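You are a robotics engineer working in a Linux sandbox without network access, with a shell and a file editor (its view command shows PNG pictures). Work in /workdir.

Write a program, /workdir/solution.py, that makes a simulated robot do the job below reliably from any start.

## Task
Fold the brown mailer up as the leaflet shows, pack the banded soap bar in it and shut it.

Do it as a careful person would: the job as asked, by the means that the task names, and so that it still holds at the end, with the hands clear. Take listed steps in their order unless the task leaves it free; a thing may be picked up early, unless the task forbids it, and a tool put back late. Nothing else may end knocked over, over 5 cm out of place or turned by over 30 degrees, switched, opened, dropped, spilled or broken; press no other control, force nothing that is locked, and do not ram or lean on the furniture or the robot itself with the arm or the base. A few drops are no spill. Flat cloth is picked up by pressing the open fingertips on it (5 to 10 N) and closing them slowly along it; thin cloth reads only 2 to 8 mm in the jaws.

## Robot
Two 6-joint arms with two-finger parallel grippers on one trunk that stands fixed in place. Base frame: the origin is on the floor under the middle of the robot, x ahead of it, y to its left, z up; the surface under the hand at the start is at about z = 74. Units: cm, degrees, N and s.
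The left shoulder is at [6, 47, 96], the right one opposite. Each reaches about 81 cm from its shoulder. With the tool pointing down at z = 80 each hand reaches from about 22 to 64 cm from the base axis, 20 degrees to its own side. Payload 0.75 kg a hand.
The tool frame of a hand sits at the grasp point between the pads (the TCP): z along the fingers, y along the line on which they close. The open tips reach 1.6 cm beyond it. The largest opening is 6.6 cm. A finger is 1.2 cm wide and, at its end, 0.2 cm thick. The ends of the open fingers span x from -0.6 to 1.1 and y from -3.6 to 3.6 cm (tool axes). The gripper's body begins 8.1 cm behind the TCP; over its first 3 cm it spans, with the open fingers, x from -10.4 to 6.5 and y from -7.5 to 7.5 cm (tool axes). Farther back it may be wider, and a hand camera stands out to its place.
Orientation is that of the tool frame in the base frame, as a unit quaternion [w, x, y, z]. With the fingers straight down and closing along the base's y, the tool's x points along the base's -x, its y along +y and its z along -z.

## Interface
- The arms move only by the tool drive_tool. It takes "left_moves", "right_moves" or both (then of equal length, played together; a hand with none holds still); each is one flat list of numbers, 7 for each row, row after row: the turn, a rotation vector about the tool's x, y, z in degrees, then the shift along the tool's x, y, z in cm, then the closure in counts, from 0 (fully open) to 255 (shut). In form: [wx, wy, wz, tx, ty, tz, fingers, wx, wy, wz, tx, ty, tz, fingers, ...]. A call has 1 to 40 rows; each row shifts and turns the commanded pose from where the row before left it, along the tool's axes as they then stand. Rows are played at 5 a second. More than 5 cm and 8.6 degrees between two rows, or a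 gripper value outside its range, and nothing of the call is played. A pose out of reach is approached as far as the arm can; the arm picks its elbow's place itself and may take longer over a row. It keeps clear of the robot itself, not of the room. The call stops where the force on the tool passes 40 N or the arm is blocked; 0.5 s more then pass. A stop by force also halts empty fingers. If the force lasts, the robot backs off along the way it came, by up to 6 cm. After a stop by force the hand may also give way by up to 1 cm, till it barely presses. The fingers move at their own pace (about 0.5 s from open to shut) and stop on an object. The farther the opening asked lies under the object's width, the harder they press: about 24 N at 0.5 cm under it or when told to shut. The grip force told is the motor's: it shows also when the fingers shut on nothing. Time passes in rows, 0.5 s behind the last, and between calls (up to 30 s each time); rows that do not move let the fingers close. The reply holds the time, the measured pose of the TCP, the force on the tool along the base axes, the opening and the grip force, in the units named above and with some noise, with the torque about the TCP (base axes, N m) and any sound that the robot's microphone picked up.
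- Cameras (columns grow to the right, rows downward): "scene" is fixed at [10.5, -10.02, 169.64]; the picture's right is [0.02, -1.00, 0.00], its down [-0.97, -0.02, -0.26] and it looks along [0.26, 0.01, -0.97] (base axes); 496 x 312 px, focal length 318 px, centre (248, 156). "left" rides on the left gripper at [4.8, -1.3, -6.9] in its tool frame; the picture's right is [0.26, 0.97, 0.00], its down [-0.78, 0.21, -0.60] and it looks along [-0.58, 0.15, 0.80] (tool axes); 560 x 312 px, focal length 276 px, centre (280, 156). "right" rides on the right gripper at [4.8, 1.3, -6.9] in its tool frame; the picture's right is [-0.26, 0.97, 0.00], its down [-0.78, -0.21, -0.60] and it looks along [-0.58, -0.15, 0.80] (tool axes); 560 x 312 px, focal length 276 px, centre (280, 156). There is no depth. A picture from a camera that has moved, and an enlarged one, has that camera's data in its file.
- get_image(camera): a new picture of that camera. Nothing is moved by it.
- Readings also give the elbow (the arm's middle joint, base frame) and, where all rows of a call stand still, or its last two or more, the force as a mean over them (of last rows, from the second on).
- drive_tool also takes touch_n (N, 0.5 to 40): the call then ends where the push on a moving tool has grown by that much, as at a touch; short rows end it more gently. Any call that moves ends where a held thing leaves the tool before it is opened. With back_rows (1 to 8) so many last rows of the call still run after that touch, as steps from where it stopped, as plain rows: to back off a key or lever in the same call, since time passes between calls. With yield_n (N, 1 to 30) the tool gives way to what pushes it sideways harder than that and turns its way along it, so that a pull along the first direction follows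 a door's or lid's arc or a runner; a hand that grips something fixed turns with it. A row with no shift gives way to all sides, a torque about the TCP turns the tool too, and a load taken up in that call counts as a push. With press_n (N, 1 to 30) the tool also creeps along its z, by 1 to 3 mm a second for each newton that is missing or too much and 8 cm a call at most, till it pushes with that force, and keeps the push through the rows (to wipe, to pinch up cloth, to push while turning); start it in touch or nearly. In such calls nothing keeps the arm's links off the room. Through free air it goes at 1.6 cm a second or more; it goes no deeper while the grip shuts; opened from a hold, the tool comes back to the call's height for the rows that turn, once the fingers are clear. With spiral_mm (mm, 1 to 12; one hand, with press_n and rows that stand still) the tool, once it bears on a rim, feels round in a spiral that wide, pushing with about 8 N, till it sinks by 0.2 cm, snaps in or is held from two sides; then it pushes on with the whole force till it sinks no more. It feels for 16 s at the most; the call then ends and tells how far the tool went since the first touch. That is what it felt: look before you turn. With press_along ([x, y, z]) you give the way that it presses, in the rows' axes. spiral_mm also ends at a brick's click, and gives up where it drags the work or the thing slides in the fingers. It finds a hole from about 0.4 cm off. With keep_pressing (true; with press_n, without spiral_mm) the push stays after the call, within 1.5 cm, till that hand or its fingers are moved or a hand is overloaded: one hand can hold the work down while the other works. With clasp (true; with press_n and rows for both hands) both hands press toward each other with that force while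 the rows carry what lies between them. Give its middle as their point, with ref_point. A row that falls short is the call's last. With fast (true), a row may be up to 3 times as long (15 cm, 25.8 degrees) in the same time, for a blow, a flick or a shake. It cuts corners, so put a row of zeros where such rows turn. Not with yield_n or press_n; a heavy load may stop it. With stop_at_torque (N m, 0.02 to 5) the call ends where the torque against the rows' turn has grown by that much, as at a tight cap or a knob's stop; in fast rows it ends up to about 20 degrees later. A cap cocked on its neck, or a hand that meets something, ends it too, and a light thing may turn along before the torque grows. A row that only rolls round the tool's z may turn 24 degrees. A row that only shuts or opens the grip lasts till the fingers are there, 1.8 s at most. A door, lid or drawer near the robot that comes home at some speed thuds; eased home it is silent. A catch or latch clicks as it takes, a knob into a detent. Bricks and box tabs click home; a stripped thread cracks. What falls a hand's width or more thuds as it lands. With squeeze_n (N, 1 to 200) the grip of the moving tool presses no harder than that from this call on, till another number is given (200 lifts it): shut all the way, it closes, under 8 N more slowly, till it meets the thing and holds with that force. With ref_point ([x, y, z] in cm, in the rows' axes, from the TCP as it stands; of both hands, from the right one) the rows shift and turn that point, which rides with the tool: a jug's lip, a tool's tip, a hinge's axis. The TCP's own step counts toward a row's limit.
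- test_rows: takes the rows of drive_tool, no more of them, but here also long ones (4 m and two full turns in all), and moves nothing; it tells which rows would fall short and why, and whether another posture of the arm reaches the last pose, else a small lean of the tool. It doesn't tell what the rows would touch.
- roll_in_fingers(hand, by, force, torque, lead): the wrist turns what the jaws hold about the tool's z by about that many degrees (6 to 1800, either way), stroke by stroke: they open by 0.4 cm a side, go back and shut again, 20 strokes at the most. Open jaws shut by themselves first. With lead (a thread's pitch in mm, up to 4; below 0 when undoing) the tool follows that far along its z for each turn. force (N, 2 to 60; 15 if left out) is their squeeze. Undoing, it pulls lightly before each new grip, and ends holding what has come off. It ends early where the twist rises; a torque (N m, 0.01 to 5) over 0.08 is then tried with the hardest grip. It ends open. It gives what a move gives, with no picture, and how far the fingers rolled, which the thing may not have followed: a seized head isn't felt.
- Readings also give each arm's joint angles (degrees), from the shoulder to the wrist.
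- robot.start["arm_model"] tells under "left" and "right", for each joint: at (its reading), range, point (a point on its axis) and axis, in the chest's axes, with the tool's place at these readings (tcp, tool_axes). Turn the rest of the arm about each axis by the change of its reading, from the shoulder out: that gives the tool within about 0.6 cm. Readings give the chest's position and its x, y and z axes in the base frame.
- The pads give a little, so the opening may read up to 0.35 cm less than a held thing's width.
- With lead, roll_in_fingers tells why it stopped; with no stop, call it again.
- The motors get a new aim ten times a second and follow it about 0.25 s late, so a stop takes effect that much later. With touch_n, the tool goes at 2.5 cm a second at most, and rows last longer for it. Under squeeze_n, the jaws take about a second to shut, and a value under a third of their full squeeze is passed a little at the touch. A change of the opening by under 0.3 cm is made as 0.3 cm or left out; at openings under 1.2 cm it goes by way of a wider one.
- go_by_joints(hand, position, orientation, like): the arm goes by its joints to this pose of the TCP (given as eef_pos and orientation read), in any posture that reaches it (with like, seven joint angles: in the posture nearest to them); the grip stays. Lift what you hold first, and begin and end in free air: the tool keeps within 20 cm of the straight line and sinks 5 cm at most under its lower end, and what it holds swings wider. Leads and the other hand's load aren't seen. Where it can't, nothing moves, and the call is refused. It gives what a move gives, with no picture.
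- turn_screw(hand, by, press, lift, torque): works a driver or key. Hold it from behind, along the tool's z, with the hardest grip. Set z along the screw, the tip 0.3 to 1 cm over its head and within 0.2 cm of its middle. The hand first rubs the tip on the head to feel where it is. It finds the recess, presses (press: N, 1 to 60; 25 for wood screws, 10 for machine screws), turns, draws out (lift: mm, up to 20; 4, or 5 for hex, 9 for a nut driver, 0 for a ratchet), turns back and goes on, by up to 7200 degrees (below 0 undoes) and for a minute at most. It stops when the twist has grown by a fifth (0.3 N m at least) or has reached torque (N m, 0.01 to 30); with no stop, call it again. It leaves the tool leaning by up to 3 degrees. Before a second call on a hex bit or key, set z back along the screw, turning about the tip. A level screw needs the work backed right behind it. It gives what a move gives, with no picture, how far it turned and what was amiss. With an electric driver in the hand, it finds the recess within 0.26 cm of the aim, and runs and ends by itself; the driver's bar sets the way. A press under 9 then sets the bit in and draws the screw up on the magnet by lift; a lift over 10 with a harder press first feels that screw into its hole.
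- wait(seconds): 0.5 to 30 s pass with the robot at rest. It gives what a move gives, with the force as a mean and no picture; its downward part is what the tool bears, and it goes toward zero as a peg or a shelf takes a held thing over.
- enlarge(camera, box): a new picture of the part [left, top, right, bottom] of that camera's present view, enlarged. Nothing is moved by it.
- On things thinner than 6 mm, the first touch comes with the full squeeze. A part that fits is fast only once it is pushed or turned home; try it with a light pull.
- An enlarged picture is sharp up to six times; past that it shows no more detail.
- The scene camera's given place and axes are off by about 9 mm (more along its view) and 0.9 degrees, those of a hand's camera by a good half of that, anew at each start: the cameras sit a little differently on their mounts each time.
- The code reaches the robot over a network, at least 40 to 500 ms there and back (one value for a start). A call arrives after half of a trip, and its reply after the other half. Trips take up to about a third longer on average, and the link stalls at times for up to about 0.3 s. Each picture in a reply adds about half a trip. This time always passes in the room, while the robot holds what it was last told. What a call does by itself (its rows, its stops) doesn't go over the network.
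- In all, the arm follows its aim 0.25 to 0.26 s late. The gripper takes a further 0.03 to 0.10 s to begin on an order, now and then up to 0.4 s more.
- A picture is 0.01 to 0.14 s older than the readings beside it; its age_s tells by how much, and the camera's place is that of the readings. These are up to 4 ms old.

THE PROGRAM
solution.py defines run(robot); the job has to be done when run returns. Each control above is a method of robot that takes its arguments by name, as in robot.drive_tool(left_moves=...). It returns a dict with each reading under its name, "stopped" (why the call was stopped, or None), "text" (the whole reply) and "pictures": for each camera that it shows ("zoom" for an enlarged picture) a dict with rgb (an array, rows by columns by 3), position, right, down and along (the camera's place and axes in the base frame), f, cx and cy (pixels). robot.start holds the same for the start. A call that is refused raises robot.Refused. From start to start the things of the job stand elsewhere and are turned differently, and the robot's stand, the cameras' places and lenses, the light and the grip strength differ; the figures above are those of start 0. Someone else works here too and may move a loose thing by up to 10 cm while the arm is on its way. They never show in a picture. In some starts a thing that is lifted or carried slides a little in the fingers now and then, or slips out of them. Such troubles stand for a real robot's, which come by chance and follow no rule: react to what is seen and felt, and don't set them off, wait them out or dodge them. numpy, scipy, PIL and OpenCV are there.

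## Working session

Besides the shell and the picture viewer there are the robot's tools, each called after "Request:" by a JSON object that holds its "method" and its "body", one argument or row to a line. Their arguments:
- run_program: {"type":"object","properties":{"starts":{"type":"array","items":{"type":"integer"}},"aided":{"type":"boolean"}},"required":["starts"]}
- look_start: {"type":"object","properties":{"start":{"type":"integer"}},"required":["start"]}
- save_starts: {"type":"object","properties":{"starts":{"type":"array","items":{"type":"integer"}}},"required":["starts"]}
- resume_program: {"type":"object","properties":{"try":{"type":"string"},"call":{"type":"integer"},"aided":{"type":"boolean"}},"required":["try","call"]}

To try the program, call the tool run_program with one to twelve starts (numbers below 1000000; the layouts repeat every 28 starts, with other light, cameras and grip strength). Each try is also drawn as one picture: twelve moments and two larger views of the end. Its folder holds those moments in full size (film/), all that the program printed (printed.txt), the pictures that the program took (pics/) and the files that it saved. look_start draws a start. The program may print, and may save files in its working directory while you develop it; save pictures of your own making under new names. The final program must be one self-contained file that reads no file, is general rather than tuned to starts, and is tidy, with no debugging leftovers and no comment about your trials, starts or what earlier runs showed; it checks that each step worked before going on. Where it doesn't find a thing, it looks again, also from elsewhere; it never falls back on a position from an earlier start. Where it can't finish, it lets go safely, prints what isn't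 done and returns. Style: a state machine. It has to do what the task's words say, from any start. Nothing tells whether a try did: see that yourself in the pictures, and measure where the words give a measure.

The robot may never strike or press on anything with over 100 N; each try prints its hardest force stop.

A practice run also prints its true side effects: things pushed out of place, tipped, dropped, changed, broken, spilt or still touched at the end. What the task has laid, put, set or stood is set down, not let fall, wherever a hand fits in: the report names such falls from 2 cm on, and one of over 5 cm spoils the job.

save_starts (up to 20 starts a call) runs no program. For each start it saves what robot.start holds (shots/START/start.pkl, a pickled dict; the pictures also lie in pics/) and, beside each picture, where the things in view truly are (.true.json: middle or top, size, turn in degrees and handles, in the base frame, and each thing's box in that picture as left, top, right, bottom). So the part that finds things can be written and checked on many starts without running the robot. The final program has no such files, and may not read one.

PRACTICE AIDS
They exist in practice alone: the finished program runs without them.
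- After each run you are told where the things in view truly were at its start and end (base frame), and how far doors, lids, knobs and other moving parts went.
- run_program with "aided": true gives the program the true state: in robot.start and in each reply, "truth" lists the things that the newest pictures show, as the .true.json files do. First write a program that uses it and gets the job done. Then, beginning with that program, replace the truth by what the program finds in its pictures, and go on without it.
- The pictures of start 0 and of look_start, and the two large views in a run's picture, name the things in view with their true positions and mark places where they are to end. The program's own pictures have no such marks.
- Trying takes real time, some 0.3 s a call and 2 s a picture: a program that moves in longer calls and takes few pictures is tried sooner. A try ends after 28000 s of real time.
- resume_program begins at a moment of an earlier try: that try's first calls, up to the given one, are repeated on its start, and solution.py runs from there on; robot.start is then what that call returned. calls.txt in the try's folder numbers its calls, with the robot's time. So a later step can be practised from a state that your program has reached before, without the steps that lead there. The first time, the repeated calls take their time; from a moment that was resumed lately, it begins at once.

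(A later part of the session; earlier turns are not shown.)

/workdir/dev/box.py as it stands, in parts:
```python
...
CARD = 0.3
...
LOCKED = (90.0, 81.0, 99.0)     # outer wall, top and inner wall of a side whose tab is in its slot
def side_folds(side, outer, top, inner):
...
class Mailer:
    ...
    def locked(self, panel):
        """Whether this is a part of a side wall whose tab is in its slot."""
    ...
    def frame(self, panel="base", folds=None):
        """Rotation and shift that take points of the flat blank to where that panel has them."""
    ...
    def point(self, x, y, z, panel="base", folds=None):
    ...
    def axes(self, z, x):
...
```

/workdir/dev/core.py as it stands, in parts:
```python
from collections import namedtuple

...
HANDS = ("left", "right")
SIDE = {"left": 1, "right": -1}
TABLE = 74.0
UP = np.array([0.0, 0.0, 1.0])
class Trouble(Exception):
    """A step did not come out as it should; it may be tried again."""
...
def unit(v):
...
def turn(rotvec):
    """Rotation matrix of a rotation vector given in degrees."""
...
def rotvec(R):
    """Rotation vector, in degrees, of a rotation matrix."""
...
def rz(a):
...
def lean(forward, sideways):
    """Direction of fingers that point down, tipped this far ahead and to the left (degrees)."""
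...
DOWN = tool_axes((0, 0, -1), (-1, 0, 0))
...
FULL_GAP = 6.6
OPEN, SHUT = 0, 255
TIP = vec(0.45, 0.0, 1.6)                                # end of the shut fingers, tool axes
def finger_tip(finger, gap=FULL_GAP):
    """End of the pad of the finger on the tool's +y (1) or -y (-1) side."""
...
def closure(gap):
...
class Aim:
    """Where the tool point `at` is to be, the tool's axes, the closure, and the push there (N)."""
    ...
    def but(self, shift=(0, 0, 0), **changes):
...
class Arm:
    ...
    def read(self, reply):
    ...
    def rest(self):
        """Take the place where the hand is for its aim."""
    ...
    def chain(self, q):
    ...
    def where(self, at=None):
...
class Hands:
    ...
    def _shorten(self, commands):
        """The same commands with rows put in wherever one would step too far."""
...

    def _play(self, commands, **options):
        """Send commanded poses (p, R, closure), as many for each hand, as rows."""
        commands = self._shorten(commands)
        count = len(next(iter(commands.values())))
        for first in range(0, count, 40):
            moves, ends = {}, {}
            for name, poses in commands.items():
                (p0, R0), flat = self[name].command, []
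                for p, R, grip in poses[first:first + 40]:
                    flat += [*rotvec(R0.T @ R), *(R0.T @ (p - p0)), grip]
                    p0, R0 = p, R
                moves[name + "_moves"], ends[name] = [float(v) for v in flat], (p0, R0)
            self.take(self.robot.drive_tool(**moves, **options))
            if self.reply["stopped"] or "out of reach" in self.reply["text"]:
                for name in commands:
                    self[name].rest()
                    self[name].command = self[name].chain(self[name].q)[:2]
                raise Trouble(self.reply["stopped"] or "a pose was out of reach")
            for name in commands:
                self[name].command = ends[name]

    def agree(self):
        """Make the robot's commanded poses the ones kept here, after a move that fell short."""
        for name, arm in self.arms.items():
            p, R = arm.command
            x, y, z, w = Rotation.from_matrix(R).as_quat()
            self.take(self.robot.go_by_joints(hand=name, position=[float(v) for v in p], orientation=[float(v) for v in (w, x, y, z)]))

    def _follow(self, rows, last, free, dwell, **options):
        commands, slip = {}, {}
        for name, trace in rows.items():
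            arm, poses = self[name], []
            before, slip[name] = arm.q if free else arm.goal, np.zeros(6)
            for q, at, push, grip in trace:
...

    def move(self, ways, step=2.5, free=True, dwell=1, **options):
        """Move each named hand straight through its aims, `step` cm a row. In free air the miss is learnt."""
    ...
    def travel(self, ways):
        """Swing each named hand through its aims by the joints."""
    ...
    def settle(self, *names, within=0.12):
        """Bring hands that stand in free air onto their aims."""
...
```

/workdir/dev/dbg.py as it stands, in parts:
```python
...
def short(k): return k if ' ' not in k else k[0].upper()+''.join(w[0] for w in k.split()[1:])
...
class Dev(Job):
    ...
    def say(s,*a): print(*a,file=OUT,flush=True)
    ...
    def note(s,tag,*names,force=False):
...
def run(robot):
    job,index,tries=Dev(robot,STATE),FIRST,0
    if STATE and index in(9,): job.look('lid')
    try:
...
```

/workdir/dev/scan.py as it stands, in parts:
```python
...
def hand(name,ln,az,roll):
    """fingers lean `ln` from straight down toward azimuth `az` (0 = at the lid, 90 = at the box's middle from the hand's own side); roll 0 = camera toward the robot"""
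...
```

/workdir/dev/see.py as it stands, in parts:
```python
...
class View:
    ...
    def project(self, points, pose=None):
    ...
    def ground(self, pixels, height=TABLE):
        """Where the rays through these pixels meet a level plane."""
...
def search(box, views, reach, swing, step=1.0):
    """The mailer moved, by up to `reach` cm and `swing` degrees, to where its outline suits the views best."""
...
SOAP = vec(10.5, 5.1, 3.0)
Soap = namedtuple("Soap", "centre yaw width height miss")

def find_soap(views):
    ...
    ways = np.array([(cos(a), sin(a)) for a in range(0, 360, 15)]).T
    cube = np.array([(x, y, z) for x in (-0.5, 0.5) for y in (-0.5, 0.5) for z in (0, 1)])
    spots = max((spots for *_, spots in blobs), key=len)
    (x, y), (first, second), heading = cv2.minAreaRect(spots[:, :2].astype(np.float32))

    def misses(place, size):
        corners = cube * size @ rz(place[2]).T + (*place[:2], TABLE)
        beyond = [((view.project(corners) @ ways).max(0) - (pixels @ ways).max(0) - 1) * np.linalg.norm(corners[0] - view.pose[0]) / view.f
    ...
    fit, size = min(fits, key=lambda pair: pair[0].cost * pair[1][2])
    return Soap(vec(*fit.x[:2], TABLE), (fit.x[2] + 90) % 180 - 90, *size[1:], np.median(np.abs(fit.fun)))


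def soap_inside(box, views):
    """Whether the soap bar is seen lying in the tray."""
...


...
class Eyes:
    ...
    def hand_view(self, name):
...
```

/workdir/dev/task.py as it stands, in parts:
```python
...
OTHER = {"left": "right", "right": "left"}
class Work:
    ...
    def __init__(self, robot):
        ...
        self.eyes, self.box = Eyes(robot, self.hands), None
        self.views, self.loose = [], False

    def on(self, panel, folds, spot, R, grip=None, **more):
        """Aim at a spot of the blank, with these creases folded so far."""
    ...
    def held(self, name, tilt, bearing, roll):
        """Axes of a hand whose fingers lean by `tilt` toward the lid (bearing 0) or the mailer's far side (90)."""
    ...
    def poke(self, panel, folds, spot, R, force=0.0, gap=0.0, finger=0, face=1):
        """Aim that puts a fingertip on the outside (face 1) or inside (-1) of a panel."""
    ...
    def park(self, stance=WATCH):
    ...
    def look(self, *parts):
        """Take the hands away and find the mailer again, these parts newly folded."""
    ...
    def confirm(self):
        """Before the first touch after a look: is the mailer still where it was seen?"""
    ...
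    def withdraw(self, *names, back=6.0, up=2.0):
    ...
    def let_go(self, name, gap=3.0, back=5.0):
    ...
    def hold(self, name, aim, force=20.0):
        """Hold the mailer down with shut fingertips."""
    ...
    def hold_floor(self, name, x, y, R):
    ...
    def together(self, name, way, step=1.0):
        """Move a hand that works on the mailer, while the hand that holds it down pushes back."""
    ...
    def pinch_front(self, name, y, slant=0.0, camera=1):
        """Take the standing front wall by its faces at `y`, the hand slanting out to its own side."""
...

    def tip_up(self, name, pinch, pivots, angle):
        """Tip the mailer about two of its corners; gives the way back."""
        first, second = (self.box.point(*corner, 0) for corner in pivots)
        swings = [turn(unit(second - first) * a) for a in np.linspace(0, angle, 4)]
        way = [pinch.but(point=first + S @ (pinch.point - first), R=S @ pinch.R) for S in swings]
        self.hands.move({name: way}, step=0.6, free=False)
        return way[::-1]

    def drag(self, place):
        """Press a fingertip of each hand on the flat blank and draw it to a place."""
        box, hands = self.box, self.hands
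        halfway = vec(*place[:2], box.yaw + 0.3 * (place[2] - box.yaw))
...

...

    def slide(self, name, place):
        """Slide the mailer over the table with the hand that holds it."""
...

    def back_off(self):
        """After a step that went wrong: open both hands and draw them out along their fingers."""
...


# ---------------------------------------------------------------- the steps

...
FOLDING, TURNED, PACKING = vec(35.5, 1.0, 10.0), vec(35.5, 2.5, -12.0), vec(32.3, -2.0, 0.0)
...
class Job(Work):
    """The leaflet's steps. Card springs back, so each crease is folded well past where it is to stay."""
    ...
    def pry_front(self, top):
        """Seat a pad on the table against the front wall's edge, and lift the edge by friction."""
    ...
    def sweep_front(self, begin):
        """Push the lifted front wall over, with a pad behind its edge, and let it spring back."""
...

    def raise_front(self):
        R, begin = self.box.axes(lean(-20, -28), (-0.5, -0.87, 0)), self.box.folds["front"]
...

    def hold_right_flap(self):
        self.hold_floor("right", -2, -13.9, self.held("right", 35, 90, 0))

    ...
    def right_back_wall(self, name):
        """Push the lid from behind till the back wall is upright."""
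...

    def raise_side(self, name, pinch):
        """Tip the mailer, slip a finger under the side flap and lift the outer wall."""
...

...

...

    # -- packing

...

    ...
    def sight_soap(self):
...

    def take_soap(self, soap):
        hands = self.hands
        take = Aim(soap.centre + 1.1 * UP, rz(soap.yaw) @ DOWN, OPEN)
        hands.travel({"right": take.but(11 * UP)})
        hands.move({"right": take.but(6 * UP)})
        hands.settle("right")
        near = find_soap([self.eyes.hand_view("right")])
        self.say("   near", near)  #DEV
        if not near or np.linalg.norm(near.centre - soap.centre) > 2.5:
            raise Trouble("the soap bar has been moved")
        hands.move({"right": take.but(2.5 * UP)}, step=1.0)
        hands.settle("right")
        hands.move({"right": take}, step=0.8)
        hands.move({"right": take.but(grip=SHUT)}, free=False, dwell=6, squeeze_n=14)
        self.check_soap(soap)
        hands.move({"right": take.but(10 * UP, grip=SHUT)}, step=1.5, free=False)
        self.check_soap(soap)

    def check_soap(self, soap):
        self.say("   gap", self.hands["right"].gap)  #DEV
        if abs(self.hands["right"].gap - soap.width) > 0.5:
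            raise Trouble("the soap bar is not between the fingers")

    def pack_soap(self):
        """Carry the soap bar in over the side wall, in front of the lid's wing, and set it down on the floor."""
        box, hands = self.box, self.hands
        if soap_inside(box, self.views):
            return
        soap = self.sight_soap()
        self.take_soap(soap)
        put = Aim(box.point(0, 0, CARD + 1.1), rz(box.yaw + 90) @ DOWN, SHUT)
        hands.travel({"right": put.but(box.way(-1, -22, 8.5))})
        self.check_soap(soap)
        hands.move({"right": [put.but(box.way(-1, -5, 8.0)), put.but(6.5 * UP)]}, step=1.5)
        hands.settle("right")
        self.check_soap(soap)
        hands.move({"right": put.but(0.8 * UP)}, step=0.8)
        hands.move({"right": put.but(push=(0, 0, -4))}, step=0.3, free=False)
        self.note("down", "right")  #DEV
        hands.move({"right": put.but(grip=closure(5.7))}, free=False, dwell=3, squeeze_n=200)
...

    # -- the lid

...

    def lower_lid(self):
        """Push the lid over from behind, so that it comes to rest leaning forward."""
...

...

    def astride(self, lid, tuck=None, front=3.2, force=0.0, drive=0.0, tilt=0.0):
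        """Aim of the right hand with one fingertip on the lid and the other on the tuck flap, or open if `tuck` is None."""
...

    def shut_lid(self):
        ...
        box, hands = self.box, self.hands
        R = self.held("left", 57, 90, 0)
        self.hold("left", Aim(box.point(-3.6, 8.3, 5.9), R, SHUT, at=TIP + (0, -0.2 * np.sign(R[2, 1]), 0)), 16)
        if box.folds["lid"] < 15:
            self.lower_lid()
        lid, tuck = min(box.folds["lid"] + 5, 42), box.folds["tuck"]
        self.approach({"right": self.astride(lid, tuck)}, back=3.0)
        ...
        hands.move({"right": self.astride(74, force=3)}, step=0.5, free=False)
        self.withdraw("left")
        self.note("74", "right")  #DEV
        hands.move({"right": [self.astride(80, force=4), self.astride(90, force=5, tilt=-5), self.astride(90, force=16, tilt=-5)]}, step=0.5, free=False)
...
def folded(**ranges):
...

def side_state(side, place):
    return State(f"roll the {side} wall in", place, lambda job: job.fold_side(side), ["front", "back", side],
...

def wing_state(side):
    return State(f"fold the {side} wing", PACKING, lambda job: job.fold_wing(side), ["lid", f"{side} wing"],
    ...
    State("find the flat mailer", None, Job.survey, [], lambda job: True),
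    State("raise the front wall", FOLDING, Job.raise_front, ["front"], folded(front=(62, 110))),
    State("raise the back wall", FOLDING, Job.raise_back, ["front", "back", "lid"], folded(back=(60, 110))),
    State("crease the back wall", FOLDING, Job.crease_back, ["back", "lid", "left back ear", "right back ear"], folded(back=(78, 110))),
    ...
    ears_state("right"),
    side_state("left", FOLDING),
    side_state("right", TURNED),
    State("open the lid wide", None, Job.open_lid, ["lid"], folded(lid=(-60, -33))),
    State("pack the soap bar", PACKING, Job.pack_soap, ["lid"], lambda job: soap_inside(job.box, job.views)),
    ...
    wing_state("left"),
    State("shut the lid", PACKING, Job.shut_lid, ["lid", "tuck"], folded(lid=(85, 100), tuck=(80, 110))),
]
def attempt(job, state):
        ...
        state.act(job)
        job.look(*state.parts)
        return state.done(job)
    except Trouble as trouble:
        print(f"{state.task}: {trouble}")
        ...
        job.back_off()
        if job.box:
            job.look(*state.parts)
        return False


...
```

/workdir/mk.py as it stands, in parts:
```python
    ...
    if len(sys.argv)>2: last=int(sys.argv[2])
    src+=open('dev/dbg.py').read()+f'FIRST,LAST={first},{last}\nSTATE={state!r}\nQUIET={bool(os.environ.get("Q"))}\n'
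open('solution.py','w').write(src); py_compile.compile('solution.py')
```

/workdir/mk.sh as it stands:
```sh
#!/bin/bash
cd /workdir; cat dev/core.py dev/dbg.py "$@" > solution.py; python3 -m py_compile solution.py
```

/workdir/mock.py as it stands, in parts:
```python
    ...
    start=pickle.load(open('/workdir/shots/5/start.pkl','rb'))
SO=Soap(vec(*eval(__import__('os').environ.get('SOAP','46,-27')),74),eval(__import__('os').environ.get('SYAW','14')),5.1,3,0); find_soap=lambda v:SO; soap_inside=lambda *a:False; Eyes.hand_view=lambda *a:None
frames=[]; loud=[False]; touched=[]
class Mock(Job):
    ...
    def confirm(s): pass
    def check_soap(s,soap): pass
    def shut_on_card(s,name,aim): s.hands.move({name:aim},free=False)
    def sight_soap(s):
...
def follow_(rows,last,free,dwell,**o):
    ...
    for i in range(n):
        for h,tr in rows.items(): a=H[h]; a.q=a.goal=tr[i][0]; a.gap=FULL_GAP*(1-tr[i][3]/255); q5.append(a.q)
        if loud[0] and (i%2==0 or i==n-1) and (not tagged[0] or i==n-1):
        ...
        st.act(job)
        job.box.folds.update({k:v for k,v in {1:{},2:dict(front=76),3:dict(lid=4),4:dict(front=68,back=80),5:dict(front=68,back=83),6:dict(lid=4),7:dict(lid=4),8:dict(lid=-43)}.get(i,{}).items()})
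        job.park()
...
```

```bash
cd /workdir && python3 - <<'EOF'
s=open('dev/core.py').read()
old=s[s.index('    def _play(self'):s.index('    def _follow(self')]
new='''    def _play(self, commands, **options):
        """Send commanded poses (p, R, closure), as many for each hand, as rows."""
        commands = self._shorten(commands)
        first, count = 0, len(next(iter(commands.values())))
        while first < count:
            moves, end = {}, min(first + 40, count)
            for name, poses in commands.items():
                (p0, R0), flat = self[name].command, []
                for p, R, grip in poses[first:end]:
                    flat += [*rotvec(R0.T @ R), *(R0.T @ (p - p0)), grip]
                    p0, R0 = p, R
                moves[name + "_moves"] = [float(v) for v in flat]
            self.take(self.robot.drive_tool(**moves, **options))
            slipped = re.search(r"row (\\d+).*held thing left", self.reply["stopped"] or "")
            if (self.reply["stopped"] and not slipped) or "out of reach" in self.reply["text"]:
                for name in commands:
                    self[name].rest()
                    self[name].command = self[name].chain(self[name].q)[:2]
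                raise Trouble(self.reply["stopped"] or "a pose was out of reach")
            first = min(first + max(int(slipped[1]), 1), end) if slipped else end
            for name, poses in commands.items():
                self[name].command = poses[first - 1][:2]
            if slipped:
                self.agree(*commands)

    def agree(self, *names):
        """Make the robot's commanded poses the ones kept here, after a move that fell short."""
        for name in names:
            p, R = self[name].command
            x, y, z, w = Rotation.from_matrix(R).as_quat()
            self.take(self.robot.go_by_joints(hand=name, position=[float(v) for v in p], orientation=[float(v) for v in (w, x, y, z)]))

'''
s=s.replace(old,new).replace('from collections import namedtuple','import re\nfrom collections import namedtuple')
open('dev/core.py','w').write(s)

s=open('dev/see.py').read()
s=s.replace('''    cube = np.array([(x, y, z) for x in (-0.5, 0.5) for y in (-0.5, 0.5) for z in (0, 1)])
''','').replace('corners = cube * size','corners = CUBE * size')
s=s.replace('''Soap = namedtuple(''','''CUBE = np.array([(x, y, z) for x in (-0.5, 0.5) for y in (-0.5, 0.5) for z in (0, 1)])
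Soap = namedtuple(''').replace('"centre yaw width height miss"','"centre yaw size miss"').replace('- 90, *size[1:], np.median','- 90, size, np.median')
s=s.replace('''def soap_inside(box, views):''','''def soap_in_place(soap, view):
    """Whether the green that a close view shows lies where the soap bar was found."""
    corners = CUBE * (soap.size + (2.0, 1.0, 0.2)) @ rz(soap.yaw).T + soap.centre
    outline = cv2.fillConvexPoly(np.zeros(view.green.shape, np.uint8), cv2.convexHull(view.project(corners).astype(np.int32)), 1)
    pixels = np.argwhere(view.green)
    near = pixels[np.linalg.norm(view.ground(pixels[:, ::-1] + 0.5) - soap.centre, axis=1) < 16]
    return outline[tuple(near.T)].sum() > max(1500, 0.97 * len(near))


def soap_inside(box, views):''')
open('dev/see.py','w').write(s)

s=open('dev/task.py').read()
def rep(a,b,cnt=1):
    global s
    assert s.count(a)>=1,a
    s=s.replace(a,b)
def between(a,b,new):
    global s
    i=s.index(a); j=s.index(b,i); s=s[:i]+new+s[j:]
rep('''        self.views, self.loose = [], False
''','''        self.views, self.loose, self.taken = [], False, None
''')
between('    def tip_up(','    def drag(','''    def tip_up(self, name, pinch, pivots, angle):
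        """Tip the mailer about two of its corners; gives the way back."""
        first, second = (self.box.point(*corner, 0) for corner in pivots)
        way = []
        for share in np.linspace(0, 1, 4):
            swing = turn(unit(second - first) * angle * share)
            way.append(pinch.but(point=first + swing @ (pinch.point - first) + 0.4 * share * UP, R=swing @ pinch.R))
        self.hands.move({name: way}, step=0.6, free=False, dwell=2)
        return way[::-1]

''')
between('    def back_off(','# ---------------------------------------------------------------- the steps','''    def set_back(self):
        """Put the soap bar down where it was taken, if it is still in the hand."""
        taken, self.taken = self.taken, None
        if taken and self.hands["right"].gap > 2:
            height = max(self.hands["right"].where(TIP)[2] - taken.point[2], 0)
            self.hands.travel({"right": taken.but(height * UP)})
            self.hands.move({"right": taken}, step=1.0, free=False)

    def back_off(self):
        """After a step that went wrong: open both hands and draw them out along their fingers."""
        self.set_back()
        for name in HANDS:
            try:
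                self.hands[name].rest()
                self.hands.move({name: self.hands[name].aim.but(grip=OPEN)}, free=False, dwell=3, squeeze_n=200)
                if self.hands[name].where(TIP)[2] < TABLE + 21:
                    self.withdraw(name, back=7, up=3)
            except Trouble as trouble:
                print(f"while backing off: {trouble}")
        self.park()
        self.hands.agree(*HANDS)


''')
between('    def raise_front(','    def hold_right_flap(','''    def hold_behind_front(self, x, y):
        self.hold_floor("left", x, y, self.box.axes(lean(-20, -28), (-0.5, -0.87, 0)))

    def lift_front(self):
        self.hold_behind_front(-0.3, -2.0)
        for top in (20, 40, 50) if self.box.folds["front"] < 6 else (50,):
            self.pry_front(top)
        self.box.folds["front"] = 35
        self.withdraw(*HANDS)

    def fold_front(self):
        self.hold_behind_front(3.4, -1.0)
        self.sweep_front(min(self.box.folds["front"] - 2, 60))
        self.withdraw(*HANDS)

''')
between('    def raise_side(','    # -- packing','''    def hold_front(self, name):
        """Keep the front wall upright and the mailer down; gives the aim of the pinch."""
        pinch = self.pinch_front(name, 3.0 * SIDE[name], 26, -1)
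        self.hands.move({name: pinch.but(push=(0, 0, -14))}, free=False)
        return pinch

    def raise_side(self, name):
        """Tip the mailer, slip a finger under the side flap and lift the outer wall."""
        box, hands, other, s = self.box, self.hands, OTHER[name], SIDE[name]

        def fork(angle, load=0.0):
            bend = min(angle / 4, 12) * load
            folds, R = side_folds(name, angle, bend, bend), self.held(name, np.interp(angle, (20, 90), (55, 42)), 95, 0)
            finger, edge = int(np.sign(R[:, 1] @ box.way(0, s, 0))), np.interp(angle, (25, 50), (1, 0))
            return self.on(f"{name} inner", folds, (-1, s * (18.4 + 2 * edge), 0), R, OPEN, at=finger_tip(finger) - 2.5 * edge * UP,
                           push=load * 1.8 * box.frame(f"{name} inner", folds)[0][:, 2])
        pinch, under = self.pinch_front(other, -3.0 * s, 26, -1), fork(25)
        hands.travel({name: under.but(box.way(0, 3.5 * s, 6))})
        hands.move({name: under.but(box.way(0, 3.5 * s, 0))})
        hands.settle(name)
        pivot = 8.97 if box.folds[f"{other} outer"] > 45 else 20.4
        rise = 6.6 - box.point(0, 20.4 * s, 0, f"{name} inner")[2] + TABLE
        lower = self.tip_up(other, pinch, ((-4.6 * s, -pivot * s), (4.6 * s, -pivot * s)), np.degrees(max(rise, 0) / (20.4 + pivot)))
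        hands.move({name: under}, step=1.5)
        self.note("under", name, other)  #DEV
        hands.move({other: lower + [pinch.but(push=(0, 0, -20))]}, step=0.8, free=False)
        self.together(name, [fork(a, 1) for a in np.linspace(25, 93, 7)], step=1.2)
        self.robot.wait(seconds=2)
        self.note("raised", name)  #DEV
        self.together(name, [fork(a) for a in np.linspace(85, 42, 4)], step=2.5)
        box.folds.update(side_folds(name, 50, 5, 3))
        self.withdraw(name, back=5, up=0)
        self.let_go(other, back=8)

    def roll_side(self, name):
        """Push the inner wall over the ears with one finger, till the open jaws stand astride the whole wall."""
        box, hands, s = self.box, self.hands, SIDE[name]

        def aim(angle, curl, tilt, force=0.0):
            R = box.axes(lean(8, -s * tilt), (1, 0, 0))
            finger = -int(np.sign(R[:, 1] @ box.way(0, s, 0)))
            return self.poke(f"{name} inner", side_folds(name, angle, curl / 2, curl / 2), (-1.1, 19.2 * s), R, force, FULL_GAP, finger)
        outer, curled = min(box.folds[f"{name} outer"], 65), min(box.folds[f"{name} top"] + box.folds[f"{name} inner"], 110)
        touch = aim(outer, curled, 20, 1)
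        behind = touch.but(box.way(0, 3.0 * s, 0) - 1.5 * touch.push, push=(0, 0, 0))
        hands.travel({name: behind.but(box.way(0, 2 * s, 6))})
        hands.move({name: behind})
        way = (((outer + 88) / 2, 5, 20, 1.5), (88, 15, 18, 2), (96, 35, 14, 3), (95, 55, 10, 3), (92, 80, 6, 3), (91, 100, 3, 3), (90, 120, 0, 3))
        way = [aim(angle, max(curl, curled + min(curl, 15)), tilt, force) for angle, curl, tilt, force in way]
        self.together(name, [touch, *way, aim(90, 140, 0, 3)], step=0.8)

    def latch_side(self, name):
        """Squeeze the wall flat, lifting the tab over the floor, then draw the tab down till it clicks into its slot."""
        box, hands, arm = self.box, self.hands, self.hands[name]
        squeeze = Aim(box.point(-1.1, 8.5 * SIDE[name], 2.6), box.axes(lean(8, 0), (1, 0, 0)), SHUT)
        hands.clicks = 0
        for _ in range(4):
            hands.move({name: squeeze.but(-0.4 * UP, grip=closure(2.0))}, step=0.4, free=False, squeeze_n=200)
            hands.move({name: squeeze}, free=False, dwell=5)
            self.note("squeezed", name)  #DEV
            if arm.gap < 0.55:
                raise Trouble(f"the {name} wall is not between the fingers")
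            if arm.gap > 1.1:
                hands.move({name: squeeze.but(0.3 * UP, push=5 * UP)}, step=0.3, free=False, dwell=3)
                hands.move({name: squeeze}, step=0.3, free=False)
                self.note("lifted", name)  #DEV
            hands.move({name: squeeze}, free=False, dwell=3, squeeze_n=11)
            for depth in (0.8, 1.4):
                if arm.gap < 1.3 and not hands.clicks:
                    hands.move({name: squeeze.but(-depth * UP, push=-12 * depth * UP)}, step=0.3, free=False, dwell=2)
            hands.move({name: Aim(arm.where(TIP), squeeze.R, SHUT)}, free=False, squeeze_n=200)
            self.note("latched", name)  #DEV
            if hands.clicks:
                box.folds.update(side_folds(name, *LOCKED), front=89, back=89, **{f"{name} {end} ear": 89 for end in ("front", "back")})
                return
        raise Trouble(f"the {name} tab did not click")

    def fold_side(self, name):
        box, other = self.box, OTHER[name]
        self.hold_front(other)
        if not box.locked(f"{other} outer"):
            self.right_back_wall(name)
        self.roll_side(name)
        self.latch_side(name)
        self.let_go(other, back=8)
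        if name == "left":
            self.slide(name, TURNED)
        self.let_go(name, gap=4.0, back=8)

''')
between('    def take_soap(','    # -- the lid','''    def take_soap(self, soap):
        hands = self.hands
        take = Aim(soap.centre + 1.1 * UP, rz(soap.yaw) @ DOWN, OPEN)
        hands.travel({"right": take.but(11 * UP)})
        hands.move({"right": take.but((soap.size[2] + 0.2) * UP)}, step=1.5)
        hands.settle("right")
        if not soap_in_place(soap, self.eyes.hand_view("right")):
            raise Trouble("the soap bar has been moved")
        hands.move({"right": take}, step=0.8)
        self.taken = take.but(grip=SHUT)
        hands.move({"right": self.taken}, free=False, dwell=6, squeeze_n=14)
        self.carry_soap(soap, [self.taken.but(1.5 * UP)], step=0.8)

    def carry_soap(self, soap, way, **options):
        self.hands.move({"right": way}, **options)
        self.say("   gap", self.hands["right"].gap)  #DEV
        if abs(self.hands["right"].gap - soap.size[1]) > 0.5:
            raise Trouble("the soap bar is not between the fingers")

    def pack_soap(self):
        """Carry the soap bar low to the tray, lift it over the side wall and set it down on the floor."""
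        box, hands = self.box, self.hands
        soap = self.sight_soap()
        self.take_soap(soap)
        put = Aim(box.point(0, 0, CARD + 1.1), rz(box.yaw + 90) @ DOWN, SHUT)
        beside = put.but(box.way(-1, -21, 1.3))
        self.carry_soap(soap, [beside.but(R=self.taken.R), beside])
        self.loose = True
        self.confirm()
        self.carry_soap(soap, [put.but(box.way(-1, -17.5, 3)), put.but(box.way(-1, -16, 7.2)), put.but(box.way(-1, -5, 7.2)), put.but(6.8 * UP)], step=1.5)
        hands.settle("right")
        self.carry_soap(soap, [put.but(0.8 * UP)], step=1.0)
        hands.move({"right": put.but(push=(0, 0, -4))}, step=0.3, free=False)
        self.note("down", "right")  #DEV
        self.taken = None
        hands.move({"right": put.but(grip=closure(5.7))}, free=False, dwell=3, squeeze_n=200)
        hands.move({"right": [put.but(6.5 * UP, grip=None), put.but(box.way(-1, -22, 9), grip=None)]}, step=1.5)

''')
between('    def lower_lid(','    def astride(','''    def hold_left_wall(self):
        """Hold the tray down with the back of a finger laid across its left wall."""
        R = self.held("left", 73, 90, 0)
        self.hold("left", Aim(self.box.point(-3.6, 8.3, 5.9), R, SHUT, at=TIP + (0, -0.2 * np.sign(R[2, 1]), 0)), 15)

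    def leave_left_wall(self):
        aim = self.hands["left"].aim.but(push=(0, 0, 0))
        self.hands.move({"left": [aim, aim.but(0.5 * UP), aim.but(self.box.way(0, 6, 3))]}, step=1.5)

    def lower_lid(self):
        """Push the lid over from behind, so that it comes to rest leaning forward."""
        box, hands = self.box, self.hands

        def aim(lid, force=0.0):
            R = self.held("right", np.interp(lid, (-40, 50), (55, 40)), np.interp(lid, (-40, 50), (108, 100)), 0)
            return self.poke("lid", {"lid": lid}, (18.8, -3.0), R, force)
        self.hold_left_wall()
        begin = box.folds["lid"]
        hands.travel({"right": aim(begin - 14).but(box.way(0, -8, 1))})
        hands.move({"right": aim(begin - 14)}, step=1.5)
        hands.move({"right": [aim(a, 1.2) for a in np.linspace(begin, 60, 9)]}, step=1.2, free=False)
        self.robot.wait(seconds=2)
        self.note("lowered", "right")  #DEV
        hands.move({"right": [aim(a) for a in (45, 30, 12)]}, step=1.5, free=False)
        box.folds["lid"] = 24
        hands.move({"right": aim(12).but(6 * UP)})
        self.leave_left_wall()

''')
rep('''        R = self.held("left", 57, 90, 0)
        self.hold("left", Aim(box.point(-3.6, 8.3, 5.9), R, SHUT, at=TIP + (0, -0.2 * np.sign(R[2, 1]), 0)), 16)
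        if box.folds["lid"] < 15:
            self.lower_lid()
''','''        self.hold_left_wall()
''')
rep('''        self.withdraw("left")
        self.note("74"''','''        self.leave_left_wall()
        self.note("74"''')
between('def side_state(','def wing_state(','''def side_states(side, place):
    def raised(job):
        outer, top, inner = (job.box.folds[panel] for panel in side_folds(side, *LOCKED))
        return outer + 0.3 * (top + inner) > 30
    return [State(f"raise the {side} wall", place, lambda job: job.raise_side(side), ["front", side], raised),
            State(f"roll the {side} wall in", place, lambda job: job.fold_side(side), ["front", "back", side],
                  lambda job: job.box.locked(f"{side} outer"))]


''')
rep('''    State("raise the front wall", FOLDING, Job.raise_front, ["front"], folded(front=(62, 110))),
''','''    State("lift the front wall", FOLDING, Job.lift_front, ["front"], folded(front=(17, 110))),
    State("fold the front wall up", FOLDING, Job.fold_front, ["front"], folded(front=(62, 110))),
''')
rep('''    side_state("left", FOLDING),
    side_state("right", TURNED),
''','''    *side_states("left", FOLDING),
    *side_states("right", TURNED),
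''')
rep('''    State("shut the lid", PACKING''','''    State("bring the lid forward", PACKING, Job.lower_lid, ["lid"], folded(lid=(10, 45))),
    State("shut the lid", PACKING''')
rep('''        if job.box:
            job.look(*state.parts)
        return False
''','''        if not job.box:
            return False
        job.look(*state.parts)
    return state.done(job)
''')
rep('''        job.look(*state.parts)
        return state.done(job)
    except''','''        job.look(*state.parts)
    except''')
open('dev/task.py','w').write(s)
s=open('mk.py').read().replace('last=14','last=18'); open('mk.py','w').write(s)
s=open('dev/dbg.py').read().replace("index in(9,)","index in(12,)"); open('dev/dbg.py','w').write(s)
s=open('mock.py').read()
s=s.replace("eval(__import__('os').environ.get('SYAW','14')),5.1,3,0)","eval(__import__('os').environ.get('SYAW','14')),SOAP,0); soap_in_place=lambda *a:True")
s=s.replace("    def check_soap(s,soap): pass\n","    def carry_soap(s,soap,way,**o): s.hands.move({'right':way},**o)\n")
s=s.replace("{1:{},2:dict(front=76),3:dict(lid=4),4:dict(front=68,back=80),5:dict(front=68,back=83),6:dict(lid=4),7:dict(lid=4),8:dict(lid=-43)}","{3:dict(front=76),4:dict(lid=4),5:dict(front=68,back=80),6:dict(front=68,back=83),7:dict(front=74),8:dict(lid=4),10:dict(lid=4),11:dict(lid=-43)}")
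s=s.replace("a.gap=FULL_GAP*(1-tr[i][3]/255);","a.gap=max(FULL_GAP*(1-tr[i][3]/255),0.6*(o.get('dwell',0)==5 or dwell==5));")
open('mock.py','w').write(s)
EOF
./mock.py "range(1,19)" 2>&1 | cut -c1-180
```

```text
1 lift the front wall
  together:85<pry_front:271 rl  l.motor/r.finger-1=1.2
  together:85<pry_front:273 rl  l.motor/r.finger-1=1.2
2 fold the front wall up
  together:85<sweep_front:291 rl  l.cam/r.finger-1=1.0
3 raise the back wall
  raise_back:332 l  l.dummy/leaflet=1.0
  hold:76<hold_floor:79 r  r.rail/soap=0.7
  together:85<raise_back:343 lr  r.rail/soap=0.7
  together:85<raise_back:344 lr  r.rail/soap=0.7 r.rail/right wing=0.8
  together:85<raise_back:347 lr  r.rail/soap=0.7 r.rail/right wing=0.8
  withdraw:66<raise_back:349 lr  r.rail/soap=0.9
4 crease the back wall
  hold:76<hold_floor:79 r  r.rail/soap=0.7
  crease_back:360 l q3=34..111 
  together:85<crease_back:363 lr  l.finger-1/lid=0.0 r.rail/soap=0.7 r.rail/right wing=0.8
  together:85<crease_back:365 lr  l.finger+1/lid=0.1 l.finger-1/lid=0.1 r.rail/soap=0.7
  together:85<crease_back:369 lr  l.finger-1/back=0.0 r.rail/soap=0.7 r.rail/right wing=0.8
  crease_back:370 l q3=38..49 
  withdraw:66<crease_back:372 r  r.rail/soap=0.9
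5 fold the left ears in
  approach:57<hold:75 r  r.rail/lid=0.8 r.rail/right wing=0.9
  hold:76<hold_floor:79 r  r.rail/lid=0.6 r.rail/right wing=0.7
  approach:57<fold_ear:384 l  l.rail/left wing=1.2
  together:85<fold_ear:385 lr  l.rail/left wing=0.0 l.motor/left wing=0.0 r.rail/lid=0.6 r.rail/right wing=0.7 l.rail/lid=0.7
  together:85<fold_ear:388 lr  l.rail/left wing=0.2 l.motor/left wing=0.3 r.rail/lid=0.6 r.rail/right wing=0.7
  together:85<fold_ear:385 lr  l.cam/left wing=0.1 r.rail/lid=0.6 r.rail/right wing=0.7
  together:85<fold_ear:388 lr  l.cam/left wing=0.1 r.rail/lid=0.6 r.rail/right wing=0.7
  withdraw:66<fold_ears:402 r  r.rail/lid=0.7 r.rail/right wing=0.7
6 fold the right ears in
  approach:57<fold_ear:384 r  r.finger+1/right wing=0.1
  together:85<fold_ear:385 rl  r.dummy/tuck=0.5 r.rail/right wing=0.8 r.dummy/right wing=0.8 r.dummy/lid=0.9
  together:85<fold_ear:388 rl  r.dummy/tuck=1.1 r.dummy/right wing=1.1
7 raise the left wall
8 roll the left wall in
  right_back_wall:412<fold_side:499 l  l.finger+1/left wing=0.2
  together:85<right_back_wall:413 lr  r.rail/lid=0.8 r.rail/right wing=0.9 r.rail/tuck=1.1
  right_back_wall:415<fold_side:499 l  l.finger-1/tuck=0.1 l.finger-1/left wing=0.1
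  together:85<roll_side:467 lr  l.cam/left wing=1.1 l.cam/lid=1.1
  latch_side:475<fold_side:501 l  l.finger-1/left front ear=0.2
  latch_side:476<fold_side:501 l  l.finger-1/left top=0.1 l.finger+1/left top=0.1
  latch_side:484<fold_side:501 l  l.finger+1/left outer=0.2 l.finger+1/left front ear=0.2
  latch_side:488<fold_side:501 l  l.finger+1/left outer=0.2 l.finger+1/left front ear=0.2
  slide:147<fold_side:504 l  l.cam/left wing=0.0 l.finger-1/left back ear=0.1 l.motor/left wing=0.2 l.cam/lid=0.5 l.rail/left wing=0.7
  let_go:70<fold_side:505 l  l.finger+1/left outer=0.2
9 raise the right wall
  tip_up:109<raise_side:440 l  l.finger-1/left outer=0.2
  raise_side:443<<lambda>:738 l  l.finger-1/left outer=0.2
  withdraw:66<let_go:71 l  l.finger-1/left top=0.2 l.finger-1/left inner=0.2
10 roll the right wall in
  together:85<roll_side:467 rl  r.cam/lid=0.6 r.cam/right wing=0.6 r.cam/tuck=0.7
  latch_side:475<fold_side:501 r  r.finger+1/right front ear=0.2 r.cam/right wing=0.9 r.cam/lid=1.1
  latch_side:476<fold_side:501 r  r.finger+1/right top=0.1 r.finger-1/right top=0.1 r.cam/right wing=1.0 r.cam/lid=1.2
  latch_side:484<fold_side:501 r  r.finger-1/right outer=0.2 r.finger-1/right front ear=0.2 r.cam/right wing=1.0 r.cam/lid=1.2
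  latch_side:488<fold_side:501 r  r.finger-1/right outer=0.2 r.finger-1/right front ear=0.2 r.cam/right wing=1.0 r.cam/lid=1.2
  withdraw:66<let_go:71 l  l.finger-1/left top=0.2 l.finger-1/left inner=0.2
  let_go:70<fold_side:505 r  r.finger-1/right outer=0.2 r.cam/right wing=1.0 r.cam/lid=1.2
  withdraw:66<let_go:71 r  r.cam/right wing=1.1
11 open the lid wide
  open_lid:523 r  r.finger+1/tuck=0.1 r.finger-1/tuck=0.2
  together:85<open_lid:524 rl  r.finger-1/tuck=0.2 r.finger+1/tuck=0.2
  together:85<open_lid:527 rl  r.finger-1/tuck=0.2 r.finger+1/tuck=0.2
  withdraw:66<let_go:71 l  l.finger-1/left top=0.2 l.finger-1/left inner=0.2
12 pack the soap bar
13 fold the tuck flap
14 turn the wings in
15 fold the right wing
  approach:57<crimp:625 r  r.rail/soap=0.4
  crimp:626<fold_wing:654 r  r.finger-1/lid=0.1 r.rail/soap=0.7
  crimp:627<fold_wing:654 r  r.finger-1/right wing=0.2
  crimp:630<fold_wing:654 r  r.finger-1/right wing=0.2
16 fold the left wing
  crimp:626<fold_wing:654 l  l.finger+1/lid=0.1
  crimp:627<fold_wing:654 l  l.finger+1/left wing=0.2
  crimp:630<fold_wing:654 l  l.finger+1/left wing=0.2
17 bring the lid forward
  hold:76<hold_left_wall:660 l  l.finger+1/left inner=0.1 l.finger-1/left top=0.2 l.finger+1/left outer=0.2
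  leave_left_wall:664<lower_lid:683 l  l.finger+1/left inner=0.1 l.finger-1/left top=0.2 l.finger+1/left outer=0.2
18 shut the lid
  hold:76<hold_left_wall:660 l  l.finger+1/left inner=0.1 l.finger-1/left top=0.2 l.finger+1/left outer=0.2
  shut_lid:702 r  r.cam/tuck=0.6
  shut_lid:705 r  r.rail/tuck=1.0
  shut_lid:706 r  r.rail/tuck=0.9 r.rail/lid=1.0
  leave_left_wall:664<shut_lid:707 l  l.finger+1/left inner=0.1 l.finger-1/left top=0.2 l.finger+1/left outer=0.2
  shut_lid:709 r  r.motor/tuck=0.0 r.rail/tuck=0.0 r.rail/lid=0.0 r.cam/tuck=0.9
rows 2507
```

```bash
cd /workdir && cat > res.py <<'EOF'
#!/usr/bin/env python3
"""res.py [RUN]: retries, troubles and result of each start of a run"""
import sys,glob,re,os
runs=sorted(glob.glob('/workdir/runs/*')); n=sys.argv[1] if len(sys.argv)>1 else os.path.basename(runs[-1])[:3]
for d in sorted(glob.glob(f'/workdir/runs/{n}*')):
    print('#',os.path.basename(d))
    if not os.path.exists(d+'/out.txt'): print(open(d+'/printed.txt').read()); continue
    L=open(d+'/out.txt').read().splitlines(); last=''
    for i,l in enumerate(L):
        if l.startswith('['): last=l
        if '(try' in l: print('   ',last[:170]); print(l)
        elif l.startswith(('TROUBLE','END','   calibrated')) or ('!!' in l and 'click' not in l): print(l[:170])
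        elif l.startswith('RESULT'): print('   ',last[:170]); print(l)
EOF
chmod +x res.py; ./mk.py
```

```text
(no output)
```

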